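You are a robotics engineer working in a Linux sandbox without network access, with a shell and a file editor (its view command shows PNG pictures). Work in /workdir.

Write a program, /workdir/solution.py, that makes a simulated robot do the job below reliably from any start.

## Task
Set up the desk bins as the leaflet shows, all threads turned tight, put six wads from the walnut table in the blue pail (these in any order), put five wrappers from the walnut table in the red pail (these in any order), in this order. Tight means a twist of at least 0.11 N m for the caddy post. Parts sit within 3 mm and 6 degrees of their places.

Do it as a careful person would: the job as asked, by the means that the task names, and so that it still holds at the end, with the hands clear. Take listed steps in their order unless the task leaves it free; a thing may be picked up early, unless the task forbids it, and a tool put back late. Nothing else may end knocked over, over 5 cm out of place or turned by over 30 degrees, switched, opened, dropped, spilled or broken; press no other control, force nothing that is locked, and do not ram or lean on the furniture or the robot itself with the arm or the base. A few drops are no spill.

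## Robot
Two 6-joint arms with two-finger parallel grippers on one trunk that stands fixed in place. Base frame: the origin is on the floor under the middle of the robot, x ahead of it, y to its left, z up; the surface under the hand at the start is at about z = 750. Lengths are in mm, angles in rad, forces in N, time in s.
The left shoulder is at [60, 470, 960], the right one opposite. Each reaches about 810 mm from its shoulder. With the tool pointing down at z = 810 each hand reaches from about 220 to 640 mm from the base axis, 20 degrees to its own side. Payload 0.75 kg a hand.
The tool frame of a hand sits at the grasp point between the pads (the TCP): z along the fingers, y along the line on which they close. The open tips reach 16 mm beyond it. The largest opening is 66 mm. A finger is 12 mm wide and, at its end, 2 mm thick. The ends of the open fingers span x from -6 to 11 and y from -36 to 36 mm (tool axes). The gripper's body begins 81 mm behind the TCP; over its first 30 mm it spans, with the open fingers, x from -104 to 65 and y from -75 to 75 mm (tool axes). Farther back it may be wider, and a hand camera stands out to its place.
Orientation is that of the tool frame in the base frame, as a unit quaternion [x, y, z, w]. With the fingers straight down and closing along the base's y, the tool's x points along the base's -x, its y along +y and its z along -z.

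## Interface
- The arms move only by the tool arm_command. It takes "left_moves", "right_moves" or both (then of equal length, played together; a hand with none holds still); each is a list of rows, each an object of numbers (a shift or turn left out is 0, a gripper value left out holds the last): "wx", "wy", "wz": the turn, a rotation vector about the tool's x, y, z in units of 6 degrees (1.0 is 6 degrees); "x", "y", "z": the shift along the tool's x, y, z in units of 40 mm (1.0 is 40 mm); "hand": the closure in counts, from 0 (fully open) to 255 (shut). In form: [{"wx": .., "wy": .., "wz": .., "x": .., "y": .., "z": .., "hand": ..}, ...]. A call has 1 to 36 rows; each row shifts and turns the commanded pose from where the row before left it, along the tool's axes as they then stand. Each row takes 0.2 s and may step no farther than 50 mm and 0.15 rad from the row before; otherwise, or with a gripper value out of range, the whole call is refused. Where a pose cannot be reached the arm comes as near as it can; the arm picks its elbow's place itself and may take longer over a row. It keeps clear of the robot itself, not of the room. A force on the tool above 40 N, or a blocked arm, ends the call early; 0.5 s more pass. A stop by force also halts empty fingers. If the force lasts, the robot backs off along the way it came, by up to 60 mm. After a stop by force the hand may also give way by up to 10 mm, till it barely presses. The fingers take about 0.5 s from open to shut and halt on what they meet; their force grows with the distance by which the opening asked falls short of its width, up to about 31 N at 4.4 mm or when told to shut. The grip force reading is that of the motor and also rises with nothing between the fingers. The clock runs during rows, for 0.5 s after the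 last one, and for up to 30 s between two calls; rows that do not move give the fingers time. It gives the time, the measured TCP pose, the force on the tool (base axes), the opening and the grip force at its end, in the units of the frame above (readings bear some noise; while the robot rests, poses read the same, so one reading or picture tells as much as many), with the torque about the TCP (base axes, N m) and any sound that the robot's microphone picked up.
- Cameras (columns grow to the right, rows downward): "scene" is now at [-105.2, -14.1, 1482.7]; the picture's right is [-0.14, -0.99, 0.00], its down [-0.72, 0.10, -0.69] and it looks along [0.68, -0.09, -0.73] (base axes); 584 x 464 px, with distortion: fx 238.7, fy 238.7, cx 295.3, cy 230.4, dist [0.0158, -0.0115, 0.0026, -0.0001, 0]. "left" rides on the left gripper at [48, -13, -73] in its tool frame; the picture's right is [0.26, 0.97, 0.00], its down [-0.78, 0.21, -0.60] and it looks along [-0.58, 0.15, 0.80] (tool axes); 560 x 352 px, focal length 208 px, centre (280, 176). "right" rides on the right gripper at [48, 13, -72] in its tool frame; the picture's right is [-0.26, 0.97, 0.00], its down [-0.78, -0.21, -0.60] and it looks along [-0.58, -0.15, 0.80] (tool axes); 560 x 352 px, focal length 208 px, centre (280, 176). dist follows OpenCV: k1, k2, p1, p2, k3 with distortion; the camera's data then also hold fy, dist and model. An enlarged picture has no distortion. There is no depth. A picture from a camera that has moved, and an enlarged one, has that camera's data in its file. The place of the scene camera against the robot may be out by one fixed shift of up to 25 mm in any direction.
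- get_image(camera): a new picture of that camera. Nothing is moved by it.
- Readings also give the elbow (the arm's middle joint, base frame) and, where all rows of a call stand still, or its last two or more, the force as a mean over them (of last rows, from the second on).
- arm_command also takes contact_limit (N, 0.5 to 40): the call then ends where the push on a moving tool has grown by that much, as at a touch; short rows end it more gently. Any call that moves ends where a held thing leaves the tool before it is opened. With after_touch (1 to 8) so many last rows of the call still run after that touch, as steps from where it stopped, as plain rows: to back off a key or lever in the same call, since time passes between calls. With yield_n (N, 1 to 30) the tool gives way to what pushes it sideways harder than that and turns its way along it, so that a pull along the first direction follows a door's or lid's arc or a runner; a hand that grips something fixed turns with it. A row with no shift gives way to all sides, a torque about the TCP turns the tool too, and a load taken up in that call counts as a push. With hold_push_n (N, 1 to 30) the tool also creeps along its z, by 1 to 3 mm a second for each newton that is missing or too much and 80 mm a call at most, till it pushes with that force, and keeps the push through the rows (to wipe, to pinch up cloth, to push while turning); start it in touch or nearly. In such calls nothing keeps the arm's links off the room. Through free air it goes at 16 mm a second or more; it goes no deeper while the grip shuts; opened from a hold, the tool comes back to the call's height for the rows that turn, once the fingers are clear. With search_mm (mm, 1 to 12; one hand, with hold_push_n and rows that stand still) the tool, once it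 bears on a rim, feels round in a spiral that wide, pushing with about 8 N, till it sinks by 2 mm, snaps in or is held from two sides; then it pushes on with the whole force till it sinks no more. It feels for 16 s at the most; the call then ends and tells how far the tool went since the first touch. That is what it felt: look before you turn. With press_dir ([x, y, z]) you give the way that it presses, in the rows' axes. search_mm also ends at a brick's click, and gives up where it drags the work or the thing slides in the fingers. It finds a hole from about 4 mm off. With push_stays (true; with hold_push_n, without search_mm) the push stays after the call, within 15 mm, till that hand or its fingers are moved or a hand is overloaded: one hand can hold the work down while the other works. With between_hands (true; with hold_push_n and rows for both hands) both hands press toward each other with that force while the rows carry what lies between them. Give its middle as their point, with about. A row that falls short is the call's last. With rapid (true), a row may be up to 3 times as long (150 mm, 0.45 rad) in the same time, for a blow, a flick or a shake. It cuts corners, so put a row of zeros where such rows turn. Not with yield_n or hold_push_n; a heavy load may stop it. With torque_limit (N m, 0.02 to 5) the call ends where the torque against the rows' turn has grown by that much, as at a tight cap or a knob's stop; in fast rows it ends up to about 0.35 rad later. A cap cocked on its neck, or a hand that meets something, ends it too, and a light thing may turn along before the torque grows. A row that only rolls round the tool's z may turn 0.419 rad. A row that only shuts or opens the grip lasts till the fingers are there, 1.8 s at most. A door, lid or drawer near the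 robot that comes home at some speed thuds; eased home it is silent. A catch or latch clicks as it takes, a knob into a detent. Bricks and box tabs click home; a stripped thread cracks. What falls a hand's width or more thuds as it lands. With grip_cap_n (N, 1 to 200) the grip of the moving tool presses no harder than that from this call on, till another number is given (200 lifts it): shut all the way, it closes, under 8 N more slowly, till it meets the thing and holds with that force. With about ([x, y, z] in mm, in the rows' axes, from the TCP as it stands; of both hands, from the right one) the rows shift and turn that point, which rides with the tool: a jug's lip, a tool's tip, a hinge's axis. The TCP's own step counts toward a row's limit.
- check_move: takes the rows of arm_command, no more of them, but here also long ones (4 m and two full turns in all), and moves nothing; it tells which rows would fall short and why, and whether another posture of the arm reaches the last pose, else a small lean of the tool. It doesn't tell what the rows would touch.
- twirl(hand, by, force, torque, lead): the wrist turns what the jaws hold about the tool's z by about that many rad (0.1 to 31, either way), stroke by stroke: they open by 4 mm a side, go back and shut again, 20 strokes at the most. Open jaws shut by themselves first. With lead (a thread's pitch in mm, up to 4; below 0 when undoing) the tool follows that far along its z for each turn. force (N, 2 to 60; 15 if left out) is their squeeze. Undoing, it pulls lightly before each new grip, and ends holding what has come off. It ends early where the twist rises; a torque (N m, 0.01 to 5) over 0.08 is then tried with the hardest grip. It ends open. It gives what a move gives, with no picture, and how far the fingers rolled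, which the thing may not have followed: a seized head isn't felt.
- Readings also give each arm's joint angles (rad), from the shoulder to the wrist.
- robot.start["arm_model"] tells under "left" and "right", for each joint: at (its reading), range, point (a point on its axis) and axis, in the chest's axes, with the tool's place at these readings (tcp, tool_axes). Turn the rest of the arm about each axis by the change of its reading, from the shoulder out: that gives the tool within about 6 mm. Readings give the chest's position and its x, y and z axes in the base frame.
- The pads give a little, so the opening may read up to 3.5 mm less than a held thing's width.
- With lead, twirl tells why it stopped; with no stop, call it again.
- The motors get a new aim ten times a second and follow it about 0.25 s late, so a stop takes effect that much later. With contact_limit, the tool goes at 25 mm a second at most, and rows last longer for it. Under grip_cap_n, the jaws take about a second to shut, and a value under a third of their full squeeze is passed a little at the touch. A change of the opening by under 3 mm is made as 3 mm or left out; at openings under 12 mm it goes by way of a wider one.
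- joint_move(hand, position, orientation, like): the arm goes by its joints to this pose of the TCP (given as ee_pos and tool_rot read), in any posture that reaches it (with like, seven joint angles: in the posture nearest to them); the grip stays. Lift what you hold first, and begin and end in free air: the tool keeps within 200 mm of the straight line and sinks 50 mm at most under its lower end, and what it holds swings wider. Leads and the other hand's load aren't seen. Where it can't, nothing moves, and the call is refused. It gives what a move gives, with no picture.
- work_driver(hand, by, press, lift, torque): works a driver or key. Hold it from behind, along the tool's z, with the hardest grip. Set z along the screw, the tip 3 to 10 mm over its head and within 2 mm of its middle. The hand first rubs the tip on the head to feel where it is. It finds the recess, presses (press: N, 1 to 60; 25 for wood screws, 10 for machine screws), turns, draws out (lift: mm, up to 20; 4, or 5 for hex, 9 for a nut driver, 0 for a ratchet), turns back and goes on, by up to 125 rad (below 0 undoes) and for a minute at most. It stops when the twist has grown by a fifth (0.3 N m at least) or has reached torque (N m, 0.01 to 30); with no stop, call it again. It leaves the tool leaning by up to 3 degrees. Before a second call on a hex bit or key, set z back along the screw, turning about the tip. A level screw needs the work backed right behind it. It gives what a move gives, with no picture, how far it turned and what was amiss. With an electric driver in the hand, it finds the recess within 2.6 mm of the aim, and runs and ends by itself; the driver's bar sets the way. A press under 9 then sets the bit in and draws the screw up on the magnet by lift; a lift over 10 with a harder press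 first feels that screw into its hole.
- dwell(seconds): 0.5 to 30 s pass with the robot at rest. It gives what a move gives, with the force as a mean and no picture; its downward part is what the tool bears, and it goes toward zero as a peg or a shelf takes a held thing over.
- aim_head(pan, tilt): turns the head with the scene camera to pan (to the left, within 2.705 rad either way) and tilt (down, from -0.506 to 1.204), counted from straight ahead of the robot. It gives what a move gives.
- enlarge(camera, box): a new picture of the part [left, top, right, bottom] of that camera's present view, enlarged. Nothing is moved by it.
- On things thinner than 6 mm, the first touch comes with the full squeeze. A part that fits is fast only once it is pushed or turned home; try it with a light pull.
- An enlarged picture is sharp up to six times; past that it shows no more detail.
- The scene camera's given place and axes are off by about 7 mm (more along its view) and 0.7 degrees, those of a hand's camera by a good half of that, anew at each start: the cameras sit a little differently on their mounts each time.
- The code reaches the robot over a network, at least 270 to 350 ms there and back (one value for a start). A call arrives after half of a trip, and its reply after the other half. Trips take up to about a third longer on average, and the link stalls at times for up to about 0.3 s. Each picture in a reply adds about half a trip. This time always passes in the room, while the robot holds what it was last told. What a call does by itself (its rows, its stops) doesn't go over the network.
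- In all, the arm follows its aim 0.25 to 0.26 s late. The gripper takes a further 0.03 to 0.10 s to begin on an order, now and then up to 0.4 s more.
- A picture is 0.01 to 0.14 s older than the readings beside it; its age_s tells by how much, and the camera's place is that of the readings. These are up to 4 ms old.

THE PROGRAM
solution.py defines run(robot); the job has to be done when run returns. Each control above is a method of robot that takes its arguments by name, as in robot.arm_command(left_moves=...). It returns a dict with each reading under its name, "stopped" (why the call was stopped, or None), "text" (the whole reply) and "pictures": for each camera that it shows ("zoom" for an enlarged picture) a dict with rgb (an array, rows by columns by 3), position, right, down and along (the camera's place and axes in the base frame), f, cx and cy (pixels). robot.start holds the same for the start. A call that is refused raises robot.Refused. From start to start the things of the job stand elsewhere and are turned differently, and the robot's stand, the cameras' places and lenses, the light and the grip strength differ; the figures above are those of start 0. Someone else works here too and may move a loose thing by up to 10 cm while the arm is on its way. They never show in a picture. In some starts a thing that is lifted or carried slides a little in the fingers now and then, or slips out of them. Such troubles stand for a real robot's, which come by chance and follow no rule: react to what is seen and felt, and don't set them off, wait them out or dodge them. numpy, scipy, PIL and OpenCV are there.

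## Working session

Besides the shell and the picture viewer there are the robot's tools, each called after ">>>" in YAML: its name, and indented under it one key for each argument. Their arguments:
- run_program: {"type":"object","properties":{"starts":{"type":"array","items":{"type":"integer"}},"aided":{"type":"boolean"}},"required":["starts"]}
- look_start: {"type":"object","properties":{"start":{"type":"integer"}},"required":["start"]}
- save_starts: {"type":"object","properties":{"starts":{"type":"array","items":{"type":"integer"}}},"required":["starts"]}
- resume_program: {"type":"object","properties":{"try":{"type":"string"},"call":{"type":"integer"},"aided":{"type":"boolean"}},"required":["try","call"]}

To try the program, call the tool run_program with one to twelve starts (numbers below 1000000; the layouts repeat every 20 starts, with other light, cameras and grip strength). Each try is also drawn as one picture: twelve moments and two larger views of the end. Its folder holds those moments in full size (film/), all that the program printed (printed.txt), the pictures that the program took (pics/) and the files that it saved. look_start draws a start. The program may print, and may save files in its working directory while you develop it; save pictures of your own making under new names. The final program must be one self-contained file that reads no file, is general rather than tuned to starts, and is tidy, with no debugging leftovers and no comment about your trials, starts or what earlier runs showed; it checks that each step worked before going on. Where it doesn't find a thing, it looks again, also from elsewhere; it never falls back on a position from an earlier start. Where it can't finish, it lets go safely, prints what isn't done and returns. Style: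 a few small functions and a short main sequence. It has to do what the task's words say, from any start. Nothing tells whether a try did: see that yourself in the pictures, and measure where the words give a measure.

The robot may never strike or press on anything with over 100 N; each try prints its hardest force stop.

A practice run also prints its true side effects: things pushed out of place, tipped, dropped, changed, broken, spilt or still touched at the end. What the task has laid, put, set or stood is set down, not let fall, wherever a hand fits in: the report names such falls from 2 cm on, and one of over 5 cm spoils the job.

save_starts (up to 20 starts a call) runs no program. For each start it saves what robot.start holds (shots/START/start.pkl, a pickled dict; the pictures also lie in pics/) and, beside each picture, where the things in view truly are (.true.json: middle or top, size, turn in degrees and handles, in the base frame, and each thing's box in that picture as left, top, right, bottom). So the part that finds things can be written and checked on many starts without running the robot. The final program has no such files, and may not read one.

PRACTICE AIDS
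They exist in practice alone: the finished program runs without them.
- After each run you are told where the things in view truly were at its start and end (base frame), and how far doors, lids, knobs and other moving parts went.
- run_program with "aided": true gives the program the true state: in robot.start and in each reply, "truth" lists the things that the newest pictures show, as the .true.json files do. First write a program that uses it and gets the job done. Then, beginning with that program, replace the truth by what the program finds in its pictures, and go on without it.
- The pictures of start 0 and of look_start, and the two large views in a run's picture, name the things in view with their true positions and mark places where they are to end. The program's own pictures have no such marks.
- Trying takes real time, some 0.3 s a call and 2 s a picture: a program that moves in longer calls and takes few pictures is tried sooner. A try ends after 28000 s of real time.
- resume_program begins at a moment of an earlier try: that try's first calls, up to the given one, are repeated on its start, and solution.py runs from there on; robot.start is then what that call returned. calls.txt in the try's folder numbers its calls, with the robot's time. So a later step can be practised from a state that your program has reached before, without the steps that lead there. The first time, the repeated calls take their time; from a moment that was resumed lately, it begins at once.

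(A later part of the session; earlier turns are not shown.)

>>> run_program:
  starts: [249,250,251,252,253,254,255,256,257,258]
  aided: false

```text
start 249: the program ran to its end; ended at 1392 s after 815 calls; force stops 0; side effects: none; picture: runs/103_start249/film.png
truly, at the start (base frame, mm): bin caddy middle [536.0, -60.0, 765.0], turned -90.0 degrees; blue pail middle [635.0, 189.0, 810.0], turned -104.0 degrees; blue sign middle [433.0, -468.0, 779.0], turned -95.0 degrees; red pail middle [517.0, -298.0, 810.0], turned -180.0 degrees; red sign middle [398.0, -465.0, 779.0], turned -95.0 degrees; caddy post middle [468.0, -471.0, 834.0], turned 85.0 degrees; carrying knob middle [425.0, 330.0, 767.0], turned -28.0 degrees; yellow pail ring middle [674.0, 392.0, 758.0], turned 171.0 degrees; green pail ring middle [719.0, -498.0, 758.0], turned -17.0 degrees; wad middle [419.0, -94.0, 763.0], turned -126.0 degrees; wad middle [299.0, 84.0, 761.0], turned 179.0 degrees; wad middle [252.0, -340.0, 763.0], turned 121.0 degrees; wad middle [481.0, -569.0, 762.0], turned -80.0 degrees; wad middle [316.0, -4.0, 762.0], turned -74.0 degrees; wad middle [412.0, 20.0, 763.0], turned -158.0 degrees; wrapper middle [384.0, -199.0, 760.0], turned 1.0 degrees
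truly, at the end (base frame, mm): bin caddy middle [348.0, 7.0, 765.0], turned -92.0 degrees; blue pail middle [364.0, 86.0, 818.0], turned -92.0 degrees; blue sign middle [290.0, 89.0, 779.0], turned -92.0 degrees; red pail middle [357.0, -75.0, 818.0], turned -93.0 degrees; red sign middle [284.0, -69.0, 779.0], turned -93.0 degrees; caddy post middle [362.0, 7.0, 842.0], turned 158.0 degrees; carrying knob middle [362.0, 7.0, 923.0], turned -120.0 degrees; yellow pail ring middle [364.0, 86.0, 874.0], turned 107.0 degrees; green pail ring middle [357.0, -75.0, 874.0], turned 73.0 degrees; wad middle [380.0, 56.0, 779.0], turned -165.0 degrees; blue pail top [364.0, 86.0, 762.0], turned -92.0 degrees; wad middle [339.0, 78.0, 779.0], turned -74.0 degrees; wad middle [369.0, 119.0, 778.0], turned 168.0 degrees; wad middle [366.0, 88.0, 775.0], turned 135.0 degrees; wad middle [397.0, 88.0, 779.0], turned -92.0 degrees; wad middle [367.0, 80.0, 798.0], turned 61.0 degrees

start 250: the program ran to its end; ended at 1642 s after 941 calls; force stops 0; side effects: none; picture: runs/103_start250/film.png
truly, at the start (base frame, mm): bin caddy middle [569.0, -34.0, 765.0], turned -84.0 degrees; blue pail middle [620.0, 235.0, 810.0], turned 38.0 degrees; blue sign middle [350.0, -390.0, 779.0], turned -75.0 degrees; red pail middle [602.0, -286.0, 810.0], turned -87.0 degrees; red sign middle [316.0, -399.0, 779.0], turned -75.0 degrees; caddy post middle [384.0, -381.0, 834.0], turned 105.0 degrees; carrying knob middle [294.0, 415.0, 767.0], turned -42.0 degrees; yellow pail ring middle [690.0, 446.0, 758.0], turned 16.0 degrees; green pail ring middle [593.0, -465.0, 758.0], turned -36.0 degrees; wad middle [484.0, 176.0, 762.0], turned 36.0 degrees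; blue pail top [620.0, 235.0, 754.0], turned 38.0 degrees; wad middle [354.0, -129.0, 763.0], turned 28.0 degrees; wad middle [440.0, -117.0, 763.0], turned -72.0 degrees; wad middle [374.0, 73.0, 763.0], turned 152.0 degrees; wad middle [293.0, 68.0, 762.0], turned -62.0 degrees; wad middle [327.0, 335.0, 761.0], turned 158.0 degrees
truly, at the end (base frame, mm): bin caddy middle [341.0, -3.0, 765.0], turned -91.0 degrees; blue pail middle [356.0, 76.0, 818.0], turned -88.0 degrees; blue sign middle [283.0, 79.0, 779.0], turned -91.0 degrees; red pail middle [351.0, -84.0, 818.0], turned -94.0 degrees; red sign middle [279.0, -80.0, 779.0], turned -92.0 degrees; caddy post middle [355.0, -3.0, 842.0], turned -77.0 degrees; carrying knob middle [355.0, -3.0, 923.0], turned -164.0 degrees; yellow pail ring middle [356.0, 76.0, 874.0], turned -73.0 degrees; green pail ring middle [351.0, -84.0, 874.0], turned 21.0 degrees; wad middle [357.0, 109.0, 777.0], turned -15.0 degrees; blue pail top [356.0, 76.0, 762.0], turned -88.0 degrees; wad middle [330.0, 61.0, 777.0], turned 107.0 degrees; wad middle [325.0, 93.0, 793.0], turned -113.0 degrees; wad middle [360.0, 100.0, 808.0], turned -148.0 degrees; wad middle [364.0, 81.0, 791.0], turned 18.0 degrees; wad middle [362.0, 64.0, 774.0], turned 127.0 degrees

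start 251: the program ran to its end; ended at 1648 s after 916 calls; force stops 0; side effects: none; picture: runs/103_start251/film.png
truly, at the start (base frame, mm): bin caddy middle [597.0, -102.0, 765.0], turned -102.0 degrees; blue pail middle [662.0, 147.0, 810.0], turned -92.0 degrees; blue sign middle [492.0, -552.0, 779.0], turned -91.0 degrees; red pail middle [748.0, -345.0, 810.0], turned 3.0 degrees; red sign middle [457.0, -551.0, 779.0], turned -91.0 degrees; caddy post middle [527.0, -553.0, 834.0], turned 89.0 degrees; carrying knob middle [491.0, 274.0, 767.0], turned 58.0 degrees; yellow pail ring middle [736.0, 311.0, 758.0], turned 7.0 degrees; green pail ring middle [720.0, -522.0, 758.0], turned 152.0 degrees; wad middle [487.0, -441.0, 763.0], turned -136.0 degrees; wad middle [458.0, -199.0, 762.0], turned -91.0 degrees; wad middle [481.0, 124.0, 761.0], turned -79.0 degrees; wad middle [278.0, -391.0, 763.0], turned -36.0 degrees; wad middle [423.0, -305.0, 762.0], turned -68.0 degrees; wad middle [324.0, 41.0, 763.0], turned 61.0 degrees; wrapper middle [385.0, -423.0, 760.0], turned 162.0 degrees
truly, at the end (base frame, mm): bin caddy middle [325.0, -6.0, 765.0], turned -92.0 degrees; blue pail middle [341.0, 75.0, 818.0], turned -92.0 degrees; blue sign middle [267.0, 77.0, 779.0], turned -92.0 degrees; red pail middle [335.0, -87.0, 818.0], turned -93.0 degrees; red sign middle [261.0, -83.0, 779.0], turned -93.0 degrees; caddy post middle [339.0, -7.0, 842.0], turned 102.0 degrees; carrying knob middle [339.0, -7.0, 923.0], turned -34.0 degrees; yellow pail ring middle [341.0, 75.0, 874.0], turned 5.0 degrees; green pail ring middle [335.0, -87.0, 874.0], turned -120.0 degrees; wad middle [341.0, 104.0, 775.0], turned 7.0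 degrees; blue pail top [341.0, 75.0, 762.0], turned -92.0 degrees; wad middle [336.0, 71.0, 773.0], turned 153.0 degrees; wad middle [336.0, 107.0, 804.0], turned 40.0 degrees; wad middle [375.0, 79.0, 776.0], turned 94.0 degrees; wad middle [349.0, 75.0, 794.0], turned 60.0 degrees; wrapper middle [296.0, -87.0, 790.0], turned 18.0 degrees

start 252: the program ran to its end; ended at 1405 s after 829 calls; force stops 0; side effects: none; picture: runs/103_start252/film.png
truly, at the start (base frame, mm): bin caddy middle [548.0, 138.0, 765.0], turned -86.0 degrees; blue pail middle [610.0, 420.0, 810.0], turned -93.0 degrees; blue sign middle [444.0, -240.0, 779.0], turned -83.0 degrees; red pail middle [618.0, -115.0, 810.0], turned -78.0 degrees; red sign middle [409.0, -244.0, 779.0], turned -83.0 degrees; caddy post middle [479.0, -236.0, 834.0], turned 97.0 degrees; carrying knob middle [285.0, 470.0, 767.0], turned -160.0 degrees; yellow pail ring middle [765.0, 590.0, 758.0], turned 92.0 degrees; green pail ring middle [593.0, -308.0, 758.0], turned -9.0 degrees; wad middle [401.0, 279.0, 761.0], turned -126.0 degrees; wad middle [300.0, -237.0, 762.0], turned -152.0 degrees; wad middle [414.0, -1.0, 763.0], turned -40.0 degrees; wad middle [396.0, 196.0, 763.0], turned -177.0 degrees; wad middle [669.0, 130.0, 763.0], turned -102.0 degrees; wad middle [335.0, 253.0, 762.0], turned 96.0 degrees; wrapper middle [339.0, -165.0, 760.0], turned -6.0 degrees
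truly, at the end (base frame, mm): bin caddy middle [344.0, -5.0, 765.0], turned -92.0 degrees; blue pail middle [360.0, 76.0, 818.0], turned -92.0 degrees; blue sign middle [287.0, 78.0, 779.0], turned -93.0 degrees; red pail middle [356.0, -84.0, 818.0], turned -95.0 degrees; red sign middle [280.0, -81.0, 779.0], turned -92.0 degrees; caddy post middle [358.0, -5.0, 842.0], turned -136.0 degrees; carrying knob middle [358.0, -5.0, 923.0], turned 18.0 degrees; yellow pail ring middle [360.0, 76.0, 874.0], turned -8.0 degrees; green pail ring middle [356.0, -84.0, 874.0], turned 48.0 degrees; wad middle [370.0, 110.0, 779.0], turned 169.0 degrees; wad middle [387.0, 56.0, 779.0], turned -141.0 degrees; wad middle [371.0, 84.0, 792.0], turned 145.0 degrees; wad middle [357.0, 71.0, 775.0], turned 6.0 degrees; wrapper middle [366.0, -90.0, 811.0], turned 103.0 degrees; wrapper middle [346.0, -105.0, 783.0], turned -34.0 degrees; wrapper middle [373.0, -83.0, 794.0], turned 111.0 degrees

start 253: the program ran to its end; ended at 1476 s after 838 calls; force stops 1, the hardest at 40 N; side effects: none; picture: runs/103_start253/film.png
truly, at the start (base frame, mm): bin caddy middle [532.0, -54.0, 765.0], turned -92.0 degrees; blue pail middle [544.0, 191.0, 810.0], turned -90.0 degrees; blue sign middle [408.0, -463.0, 779.0], turned -107.0 degrees; red pail middle [613.0, -331.0, 810.0], turned -99.0 degrees; red sign middle [374.0, -453.0, 779.0], turned -107.0 degrees; caddy post middle [441.0, -473.0, 834.0], turned 73.0 degrees; carrying knob middle [434.0, 273.0, 767.0], turned -155.0 degrees; yellow pail ring middle [622.0, 403.0, 758.0], turned 112.0 degrees; green pail ring middle [682.0, -524.0, 758.0], turned 27.0 degrees; wad middle [319.0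, 50.0, 762.0], turned -96.0 degrees; wad middle [669.0, 135.0, 762.0], turned -44.0 degrees; wad middle [673.0, -120.0, 763.0], turned -150.0 degrees; wad middle [301.0, 278.0, 761.0], turned 54.0 degrees; wad middle [403.0, -160.0, 763.0], turned -16.0 degrees; wad middle [390.0, 16.0, 763.0], turned -7.0 degrees; wrapper middle [324.0, -218.0, 759.0], turned 81.0 degrees
truly, at the end (base frame, mm): bin caddy middle [344.0, 3.0, 765.0], turned -89.0 degrees; blue pail middle [355.0, 85.0, 818.0], turned -89.0 degrees; blue sign middle [282.0, 82.0, 779.0], turned -89.0 degrees; red pail middle [357.0, -78.0, 818.0], turned -91.0 degrees; red sign middle [284.0, -77.0, 779.0], turned -90.0 degrees; caddy post middle [358.0, 3.0, 842.0], turned -86.0 degrees; carrying knob middle [358.0, 3.0, 923.0], turned -154.0 degrees; yellow pail ring middle [355.0, 85.0, 874.0], turned 55.0 degrees; green pail ring middle [357.0, -78.0, 874.0], turned 115.0 degrees; wad middle [358.0, 86.0, 774.0], turned 165.0 degrees; blue pail top [355.0, 85.0, 762.0], turned -89.0 degrees; wad middle [372.0, 58.0, 779.0], turned 5.0 degrees; wad middle [360.0, 115.0, 784.0], turned 24.0 degrees; wad middle [332.0, 59.0, 777.0], turned -37.0 degrees; wad middle [327.0, 102.0, 779.0], turned -115.0 degrees; wad middle [384.0, 93.0, 795.0], turned 57.0 degrees

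start 254: the program ran to its end; ended at 1665 s after 918 calls; force stops 0; side effects: none; picture: runs/103_start254/film.png
truly, at the start (base frame, mm): bin caddy middle [573.0, 38.0, 765.0], turned -92.0 degrees; blue pail middle [645.0, 327.0, 810.0], turned 91.0 degrees; blue sign middle [438.0, -366.0, 779.0], turned -84.0 degrees; red pail middle [560.0, -215.0, 810.0], turned -4.0 degrees; red sign middle [403.0, -370.0, 779.0], turned -84.0 degrees; caddy post middle [473.0, -362.0, 834.0], turned 96.0 degrees; carrying knob middle [351.0, 572.0, 767.0], turned 28.0 degrees; yellow pail ring middle [600.0, 507.0, 758.0], turned 136.0 degrees; green pail ring middle [776.0, -394.0, 758.0], turned -101.0 degrees; wad middle [300.0, 153.0, 763.0], turned -23.0 degrees; wad middle [591.0, -398.0, 763.0], turned 127.0 degrees; wad middle [424.0, -92.0, 763.0], turned -6.0 degrees; wad middle [416.0, -221.0, 762.0], turned 161.0 degrees; wad middle [418.0, 202.0, 762.0], turned 58.0 degrees; wad middle [403.0, 474.0, 761.0], turned -167.0 degrees; wrapper middle [353.0, 360.0, 760.0], turned -68.0 degrees
truly, at the end (base frame, mm): bin caddy middle [349.0, -1.0, 765.0], turned -91.0 degrees; blue pail middle [365.0, 80.0, 818.0], turned -87.0 degrees; blue sign middle [289.0, 80.0, 779.0], turned -91.0 degrees; red pail middle [361.0, -83.0, 818.0], turned -94.0 degrees; red sign middle [286.0, -79.0, 779.0], turned -91.0 degrees; caddy post middle [363.0, -1.0, 842.0], turned 80.0 degrees; carrying knob middle [363.0, -1.0, 923.0], turned -152.0 degrees; yellow pail ring middle [365.0, 80.0, 874.0], turned 51.0 degrees; green pail ring middle [361.0, -83.0, 874.0], turned -13.0 degrees; wad middle [377.0, 79.0, 775.0], turned 23.0 degrees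; blue pail top [365.0, 80.0, 762.0], turned -87.0 degrees; wad middle [363.0, 83.0, 796.0], turned -20.0 degrees; wad middle [354.0, 50.0, 777.0], turned 147.0 degrees; wad middle [337.0, 92.0, 777.0], turned -70.0 degrees; wad middle [334.0, 71.0, 798.0], turned -128.0 degrees; wrapper middle [339.0, -112.0, 790.0], turned -31.0 degrees

start 255: the program ran to its end; ended at 1621 s after 924 calls; force stops 0; side effects: none; picture: runs/103_start255/film.png
truly, at the start (base frame, mm): bin caddy middle [541.0, 157.0, 765.0], turned -91.0 degrees; blue pail middle [634.0, 401.0, 810.0], turned 177.0 degrees; blue sign middle [433.0, -292.0, 779.0], turned -95.0 degrees; red pail middle [647.0, -118.0, 810.0], turned -102.0 degrees; red sign middle [399.0, -288.0, 779.0], turned -95.0 degrees; caddy post middle [468.0, -295.0, 834.0], turned 85.0 degrees; carrying knob middle [421.0, 554.0, 767.0], turned -155.0 degrees; yellow pail ring middle [680.0, 618.0, 758.0], turned 145.0 degrees; green pail ring middle [614.0, -314.0, 758.0], turned -69.0 degrees; wad middle [349.0, 364.0, 763.0], turned 144.0 degrees; wad middle [485.0, 469.0, 761.0], turned 6.0 degrees; wad middle [405.0, 88.0, 763.0], turned -40.0 degrees; wad middle [280.0, -22.0, 762.0], turned 23.0 degrees; wad middle [423.0, 252.0, 763.0], turned 94.0 degrees; wad middle [672.0, 170.0, 762.0], turned -73.0 degrees; wrapper middle [512.0, -44.0, 760.0], turned 173.0 degrees
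truly, at the end (base frame, mm): bin caddy middle [341.0, 2.0, 765.0], turned -91.0 degrees; blue pail middle [355.0, 80.0, 818.0], turned -91.0 degrees; blue sign middle [281.0, 83.0, 779.0], turned -90.0 degrees; red pail middle [351.0, -77.0, 818.0], turned -91.0 degrees; red sign middle [279.0, -76.0, 779.0], turned -91.0 degrees; caddy post middle [355.0, 2.0, 842.0], turned 114.0 degrees; carrying knob middle [355.0, 2.0, 923.0], turned 144.0 degrees; yellow pail ring middle [355.0, 80.0, 874.0], turned 28.0 degrees; green pail ring middle [351.0, -77.0, 874.0], turned -7.0 degrees; wad middle [355.0, 90.0, 795.0], turned 24.0 degrees; blue pail top [355.0, 80.0, 762.0], turned -91.0 degrees; wad middle [363.0, 46.0, 783.0], turned 170.0 degrees; wad middle [342.0, 112.0, 776.0], turned 30.0 degrees; wad middle [351.0, 78.0, 775.0], turned 156.0 degrees; wad middle [386.0, 76.0, 776.0], turned -98.0 degrees; wad middle [327.0, 60.0, 779.0], turned -60.0 degrees

start 256: the program ran to its end; ended at 1548 s after 958 calls; force stops 0; side effects: none; picture: runs/103_start256/film.png
truly, at the start (base frame, mm): bin caddy middle [578.0, -4.0, 765.0], turned -92.0 degrees; blue pail middle [613.0, 228.0, 810.0], turned -84.0 degrees; blue sign middle [339.0, -352.0, 779.0], turned -93.0 degrees; red pail middle [612.0, -289.0, 810.0], turned -5.0 degrees; red sign middle [304.0, -350.0, 779.0], turned -93.0 degrees; caddy post middle [374.0, -353.0, 834.0], turned 87.0 degrees; carrying knob middle [460.0, 440.0, 767.0], turned 117.0 degrees; yellow pail ring middle [780.0, 423.0, 758.0], turned -106.0 degrees; green pail ring middle [595.0, -478.0, 758.0], turned -75.0 degrees; wad middle [332.0, 330.0, 761.0], turned 63.0 degrees; wad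 middle [346.0, -442.0, 763.0], turned 155.0 degrees; wad middle [396.0, 112.0, 763.0], turned -31.0 degrees; wad middle [337.0, -55.0, 762.0], turned -136.0 degrees; wad middle [318.0, 238.0, 762.0], turned -4.0 degrees; wad middle [330.0, 24.0, 763.0], turned -64.0 degrees; wrapper middle [360.0, -214.0, 759.0], turned 109.0 degrees
truly, at the end (base frame, mm): bin caddy middle [340.0, -8.0, 765.0], turned -92.0 degrees; blue pail middle [356.0, 73.0, 818.0], turned -89.0 degrees; blue sign middle [281.0, 73.0, 779.0], turned -91.0 degrees; red pail middle [352.0, -86.0, 818.0], turned -94.0 degrees; red sign middle [277.0, -85.0, 779.0], turned -92.0 degrees; caddy post middle [354.0, -8.0, 842.0], turned 136.0 degrees; carrying knob middle [354.0, -8.0, 923.0], turned 26.0 degrees; yellow pail ring middle [356.0, 73.0, 874.0], turned -135.0 degrees; green pail ring middle [352.0, -86.0, 874.0], turned 73.0 degrees; wad middle [359.0, 68.0, 795.0], turned -154.0 degrees; blue pail top [356.0, 73.0, 762.0], turned -89.0 degrees; wad middle [334.0, 60.0, 774.0], turned -41.0 degrees; wad middle [374.0, 47.0, 778.0], turned 60.0 degrees; wad middle [375.0, 97.0, 774.0], turned -44.0 degrees; wad middle [340.0, 93.0, 779.0], turned -38.0 degrees; wad middle [389.0, 77.0, 796.0], turned -67.0 degrees

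start 257: the program ran to its end; ended at 1431 s after 778 calls; force stops 0; side effects: none; picture: runs/103_start257/film.png
truly, at the start (base frame, mm): bin caddy middle [499.0, 137.0, 765.0], turned -75.0 degrees; blue pail middle [595.0, 381.0, 810.0], turned -86.0 degrees; blue sign middle [477.0, -308.0, 779.0], turned -101.0 degrees; red pail middle [595.0, -105.0, 810.0], turned -90.0 degrees; red sign middle [442.0, -302.0, 779.0], turned -101.0 degrees; caddy post middle [511.0, -315.0, 834.0], turned 79.0 degrees; carrying knob middle [439.0, 533.0, 767.0], turned 95.0 degrees; yellow pail ring middle [553.0, 656.0, 758.0], turned 162.0 degrees; green pail ring middle [620.0, -258.0, 758.0], turned -91.0 degrees; wad middle [478.0, -402.0, 763.0], turned -172.0 degrees; wad middle [422.0, -160.0, 762.0], turned 4.0 degrees; wad middle [376.0, -280.0, 763.0], turned 178.0 degrees; wad middle [558.0, 518.0, 762.0], turned 61.0 degrees; wad middle [360.0, 429.0, 763.0], turned -124.0 degrees; wrapper middle [442.0, 411.0, 760.0], turned -102.0 degrees; wrapper middle [299.0, 102.0, 760.0], turned -12.0 degrees
truly, at the end (base frame, mm): bin caddy middle [349.0, -2.0, 765.0], turned -90.0 degrees; blue pail middle [363.0, 77.0, 818.0], turned -92.0 degrees; blue sign middle [287.0, 77.0, 779.0], turned -89.0 degrees; red pail middle [362.0, -84.0, 818.0], turned -93.0 degrees; red sign middle [287.0, -81.0, 779.0], turned -90.0 degrees; caddy post middle [363.0, -2.0, 842.0], turned 59.0 degrees; carrying knob middle [363.0, -2.0, 923.0], turned 95.0 degrees; yellow pail ring middle [363.0, 77.0, 874.0], turned 42.0 degrees; green pail ring middle [362.0, -84.0, 874.0], turned -69.0 degrees; wad middle [367.0, 88.0, 800.0], turned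 152.0 degrees; blue pail top [363.0, 77.0, 762.0], turned -92.0 degrees; wad middle [364.0, 76.0, 775.0], turned 150.0 degrees; wrapper middle [387.0, -89.0, 785.0], turned -91.0 degrees; red pail top [362.0, -84.0, 762.0], turned -93.0 degrees; wrapper middle [368.0, -89.0, 771.0], turned 93.0 degrees; wrapper middle [346.0, -70.0, 782.0], turned 66.0 degrees

start 258: the program ran to its end; ended at 1737 s after 992 calls; force stops 0; side effects: none; picture: runs/103_start258/film.png
truly, at the start (base frame, mm): bin caddy middle [560.0, -64.0, 765.0], turned -92.0 degrees; blue pail middle [631.0, 234.0, 810.0], turned 83.0 degrees; blue sign middle [445.0, -480.0, 779.0], turned -77.0 degrees; red pail middle [595.0, -305.0, 810.0], turned -90.0 degrees; red sign middle [411.0, -487.0, 779.0], turned -77.0 degrees; caddy post middle [480.0, -472.0, 834.0], turned 103.0 degrees; carrying knob middle [519.0, 252.0, 767.0], turned -67.0 degrees; yellow pail ring middle [619.0, 456.0, 758.0], turned 49.0 degrees; green pail ring middle [597.0, -489.0, 758.0], turned -82.0 degrees; wad middle [426.0, 99.0, 763.0], turned -164.0 degrees; wad middle [433.0, -66.0, 763.0], turned 93.0 degrees; wad middle [362.0, 340.0, 762.0], turned 40.0 degrees; wad middle [283.0, -421.0, 762.0], turned -67.0 degrees; wad middle [298.0, 70.0, 761.0], turned 0.0 degrees; wad middle [482.0, -326.0, 763.0], turned 105.0 degrees; wrapper middle [512.0, 158.0, 760.0], turned 11.0 degrees
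truly, at the end (base frame, mm): bin caddy middle [342.0, -1.0, 765.0], turned -93.0 degrees; blue pail middle [358.0, 78.0, 818.0], turned -92.0 degrees; blue sign middle [285.0, 82.0, 779.0], turned -93.0 degrees; red pail middle [350.0, -81.0, 818.0], turned -91.0 degrees; red sign middle [277.0, -77.0, 779.0], turned -93.0 degrees; caddy post middle [356.0, -2.0, 842.0], turned 160.0 degrees; carrying knob middle [356.0, -2.0, 923.0], turned -100.0 degrees; yellow pail ring middle [358.0, 78.0, 874.0], turned -17.0 degrees; green pail ring middle [350.0, -81.0, 874.0], turned -20.0 degrees; wad middle [341.0, 102.0, 779.0], turned 54.0 degrees; blue pail top [358.0, 78.0, 762.0], turned -92.0 degrees; wad middle [329.0, 72.0, 790.0], turned 173.0 degrees; wad middle [348.0, 47.0, 779.0], turned -32.0 degrees; wad middle [385.0, 101.0, 792.0], turned 113.0 degrees; wad middle [375.0, 67.0, 794.0], turned -108.0 degrees; wrapper middle [350.0, -76.0, 771.0], turned -109.0 degrees
```

```bash
cd /workdir && python3 dev/tables.py 103; cp /tmp/m.png /tmp/tables103.png; for s in $(seq 249 258); do echo "$s printed: $(wc -c < runs/103_start$s/printed.txt)"; done; ls runs/103_start253 | head; cut -d' ' -f4- runs/103_start253/calls.txt | cut -c1-90 | sort | uniq -c | sort -rn | head -20; grep -n "def screw_post" -B2 -A28 solution.py; grep -n "def tighten" -A26 solution.py
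```

```text
249 printed: 0
250 printed: 0
251 printed: 0
252 printed: 0
253 printed: 0
254 printed: 0
255 printed: 0
256 printed: 0
257 printed: 0
258 printed: 0
calls.txt
film
film.png
pics
printed.txt
solution.py
    563 arm_command
    243 enlarge
     30 joint_move
      1 get_image
      1 aim_head
1946-
1947-
1948:def screw_post(bench):
1949-    arm, grips = bench.right, GRIPS['post'].upright()
1950-    if POST not in bench.mounted:
1951-        pick_for(bench, POST, grips, arm, any_way_round(seat(bench, POST)))
1952-        start_thread(bench, arm)
1953-    elif arm.load is not POST:
1954-        choice = choose(bench, POST, grips, [arm])
1955-        if not (choice and close_in(bench, arm, POST, grips, choice[1])):
1956-            raise Trouble('the post cannot be taken again')
1957-    screw_tight(arm)
1958-    let_go(bench, arm)
1959-    check_seat(bench, POST)
1960-
1961-
1962-def snap_knob(bench, knob):
1963-    arm, places = arm_to_mount(bench, knob), any_way_round(seat(bench, knob))
1964-    pick_for(bench, knob, GRIPS['knob'], arm, places)
1965-    arm.snapped = False
1966-    place = put_in(bench, arm, best_place(bench, arm, places), 12)
1967-    if not snap_home(arm, holding(arm, place)):
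1968-        lift_off(bench, arm, place, 15)
1969-        raise Trouble('the knob does not snap home')
1970-    let_go(bench, arm)
1971-
1972-
1973-def sight_owl(bench, pail):
1974-    """Measures a pail's pose with its yaw; an owl that does not show is taken to be on the far side."""
1975-    view = bench.look(apply(bench.poses[pail], pail.corners))
1976-    pose, share = fit([(view, bench.shape(pail))], bench.poses[pail], ON_TABLE)
1899:def tighten(arm, friction):
1900-    """Turns on in small steps while it bears down, so that the caddy stays; gives the highest twist that has lasted."""
1901-    arm.go(slide(z=-1) @ arm.pose, 4, push=8)
1902-    twists, lasting = [0, 0, 0], 0
1903-    while len(twists) < 23 and lasting < AMPLY_TIGHT:
1904-        arm.roll(arm.aim[5] + 0.04, 0.04)
1905-        twists.append(arm.twist - friction)
1906-        lasting = max(lasting, np.mean(twists[-4:]))
1907-    arm.relax()
1908-    return lasting
1909-
1910-
1911-def screw_tight(arm):
1912-    """Turns the load clockwise, stroke by stroke, till the twist is well above that of the wrist's own friction."""
1913-    friction = []
1914-    for _ in range(20):
1915-        arm.go(slide(z=-1) @ arm.pose, 4, push=4)  # lest the thread lift the caddy and take it along
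1916-        if not arm.roll(STROKE, 0.3, torque_limit=0.06):
1917-            friction.append(arm.twist)
1918-        else:
1919-            if arm.angles[5] > STROKE - 1.3:
1920-                shift_grip(arm)
1921-            if tighten(arm, max(np.median(friction or 0.08), 0)) > TIGHT:
1922-                return
1923-        if arm.angles[5] > STROKE - 0.5:
1924-            shift_grip(arm)
1925-    raise Trouble('the post does not come tight')
```

View /tmp/tables103.png

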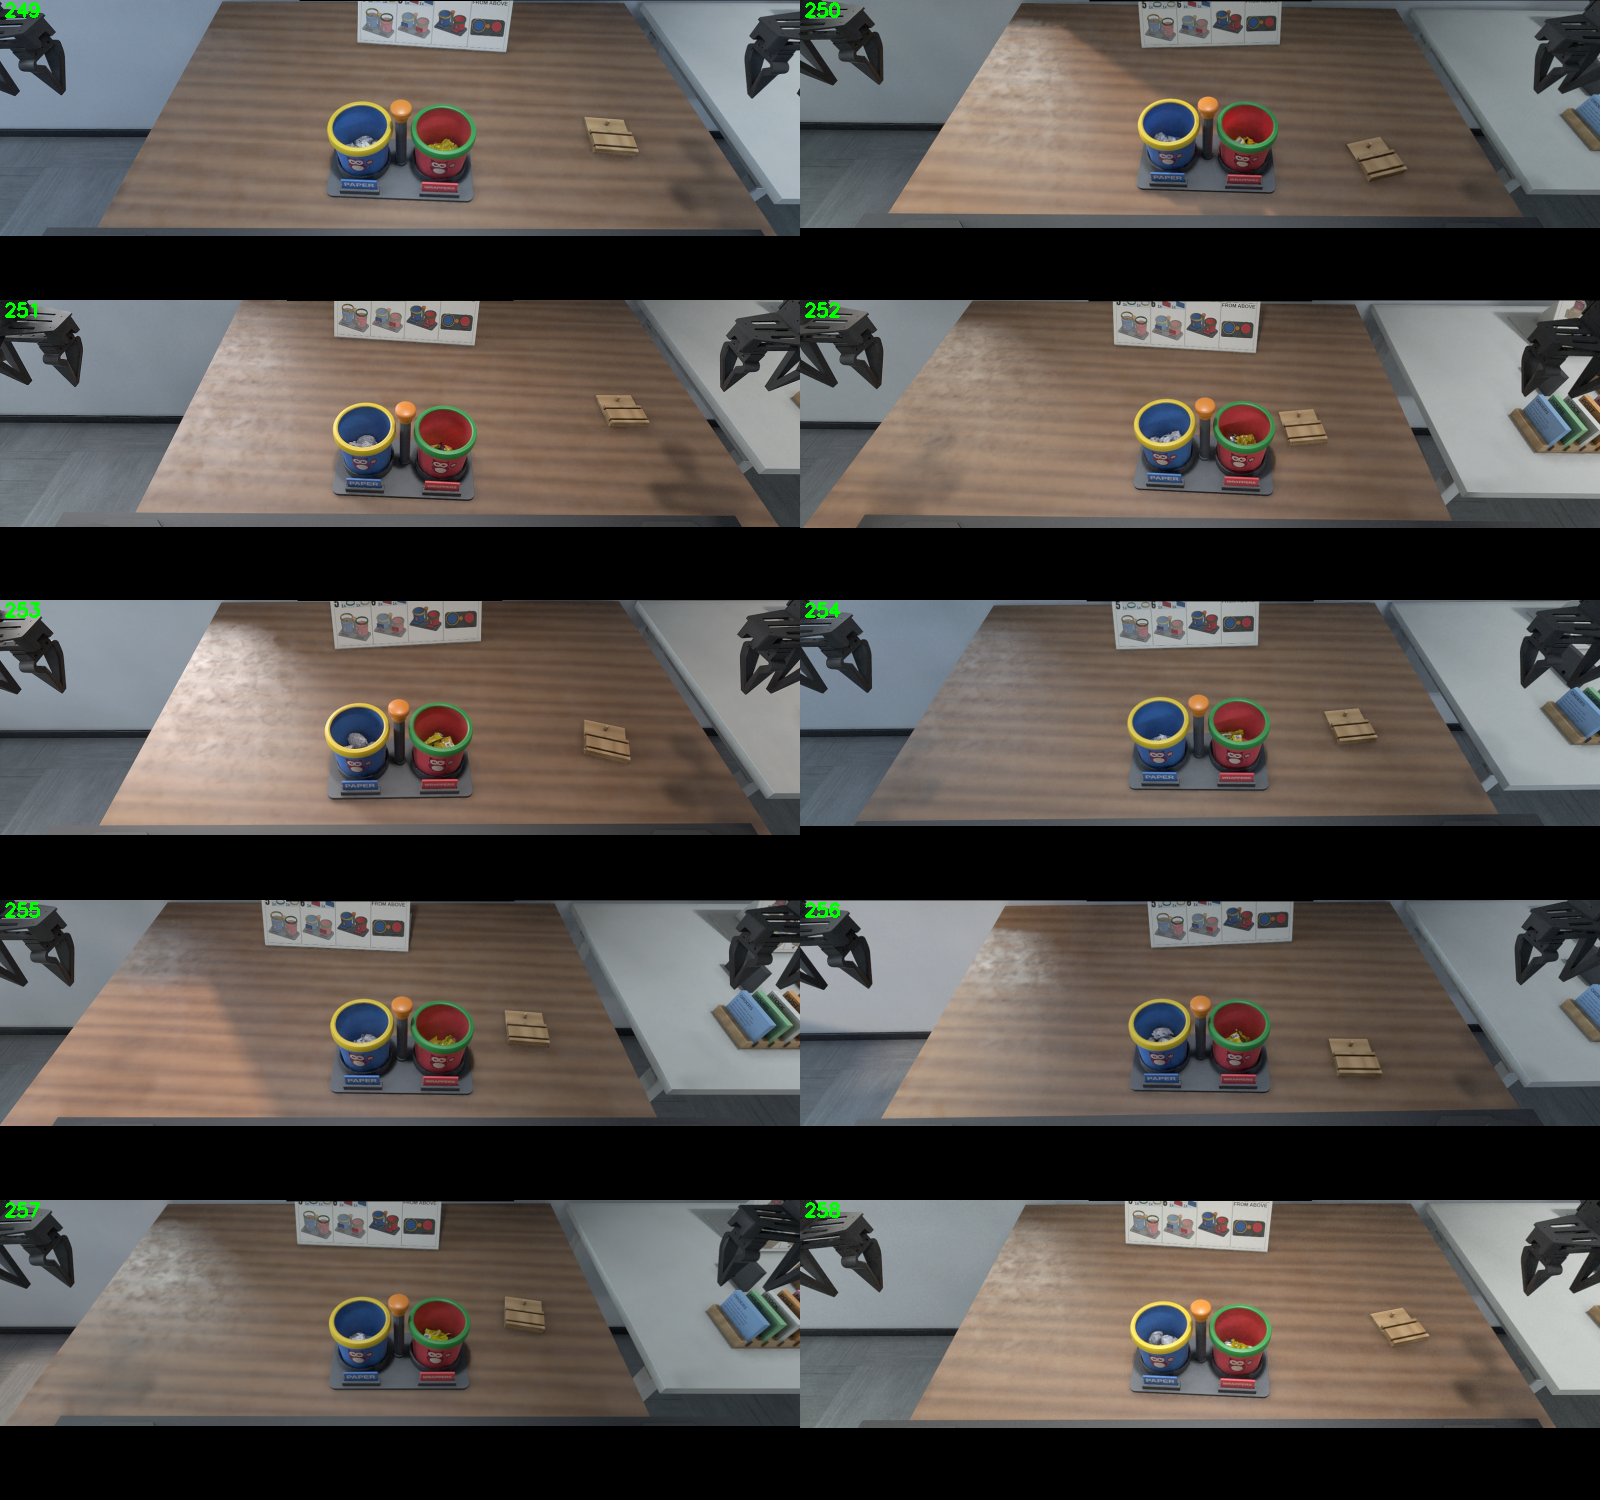

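```bash
cd /workdir && cmp solution.py runs/103_start258/solution.py && echo "final file = tested file"; grep -n "TIGHT" solution.py | head -2
```

```text
final file = tested file
1743:TIGHT, AMPLY_TIGHT = 0.16, 0.24  # N m; both leave room for the error of the reading
1903:    while len(twists) < 23 and lasting < AMPLY_TIGHT:
```

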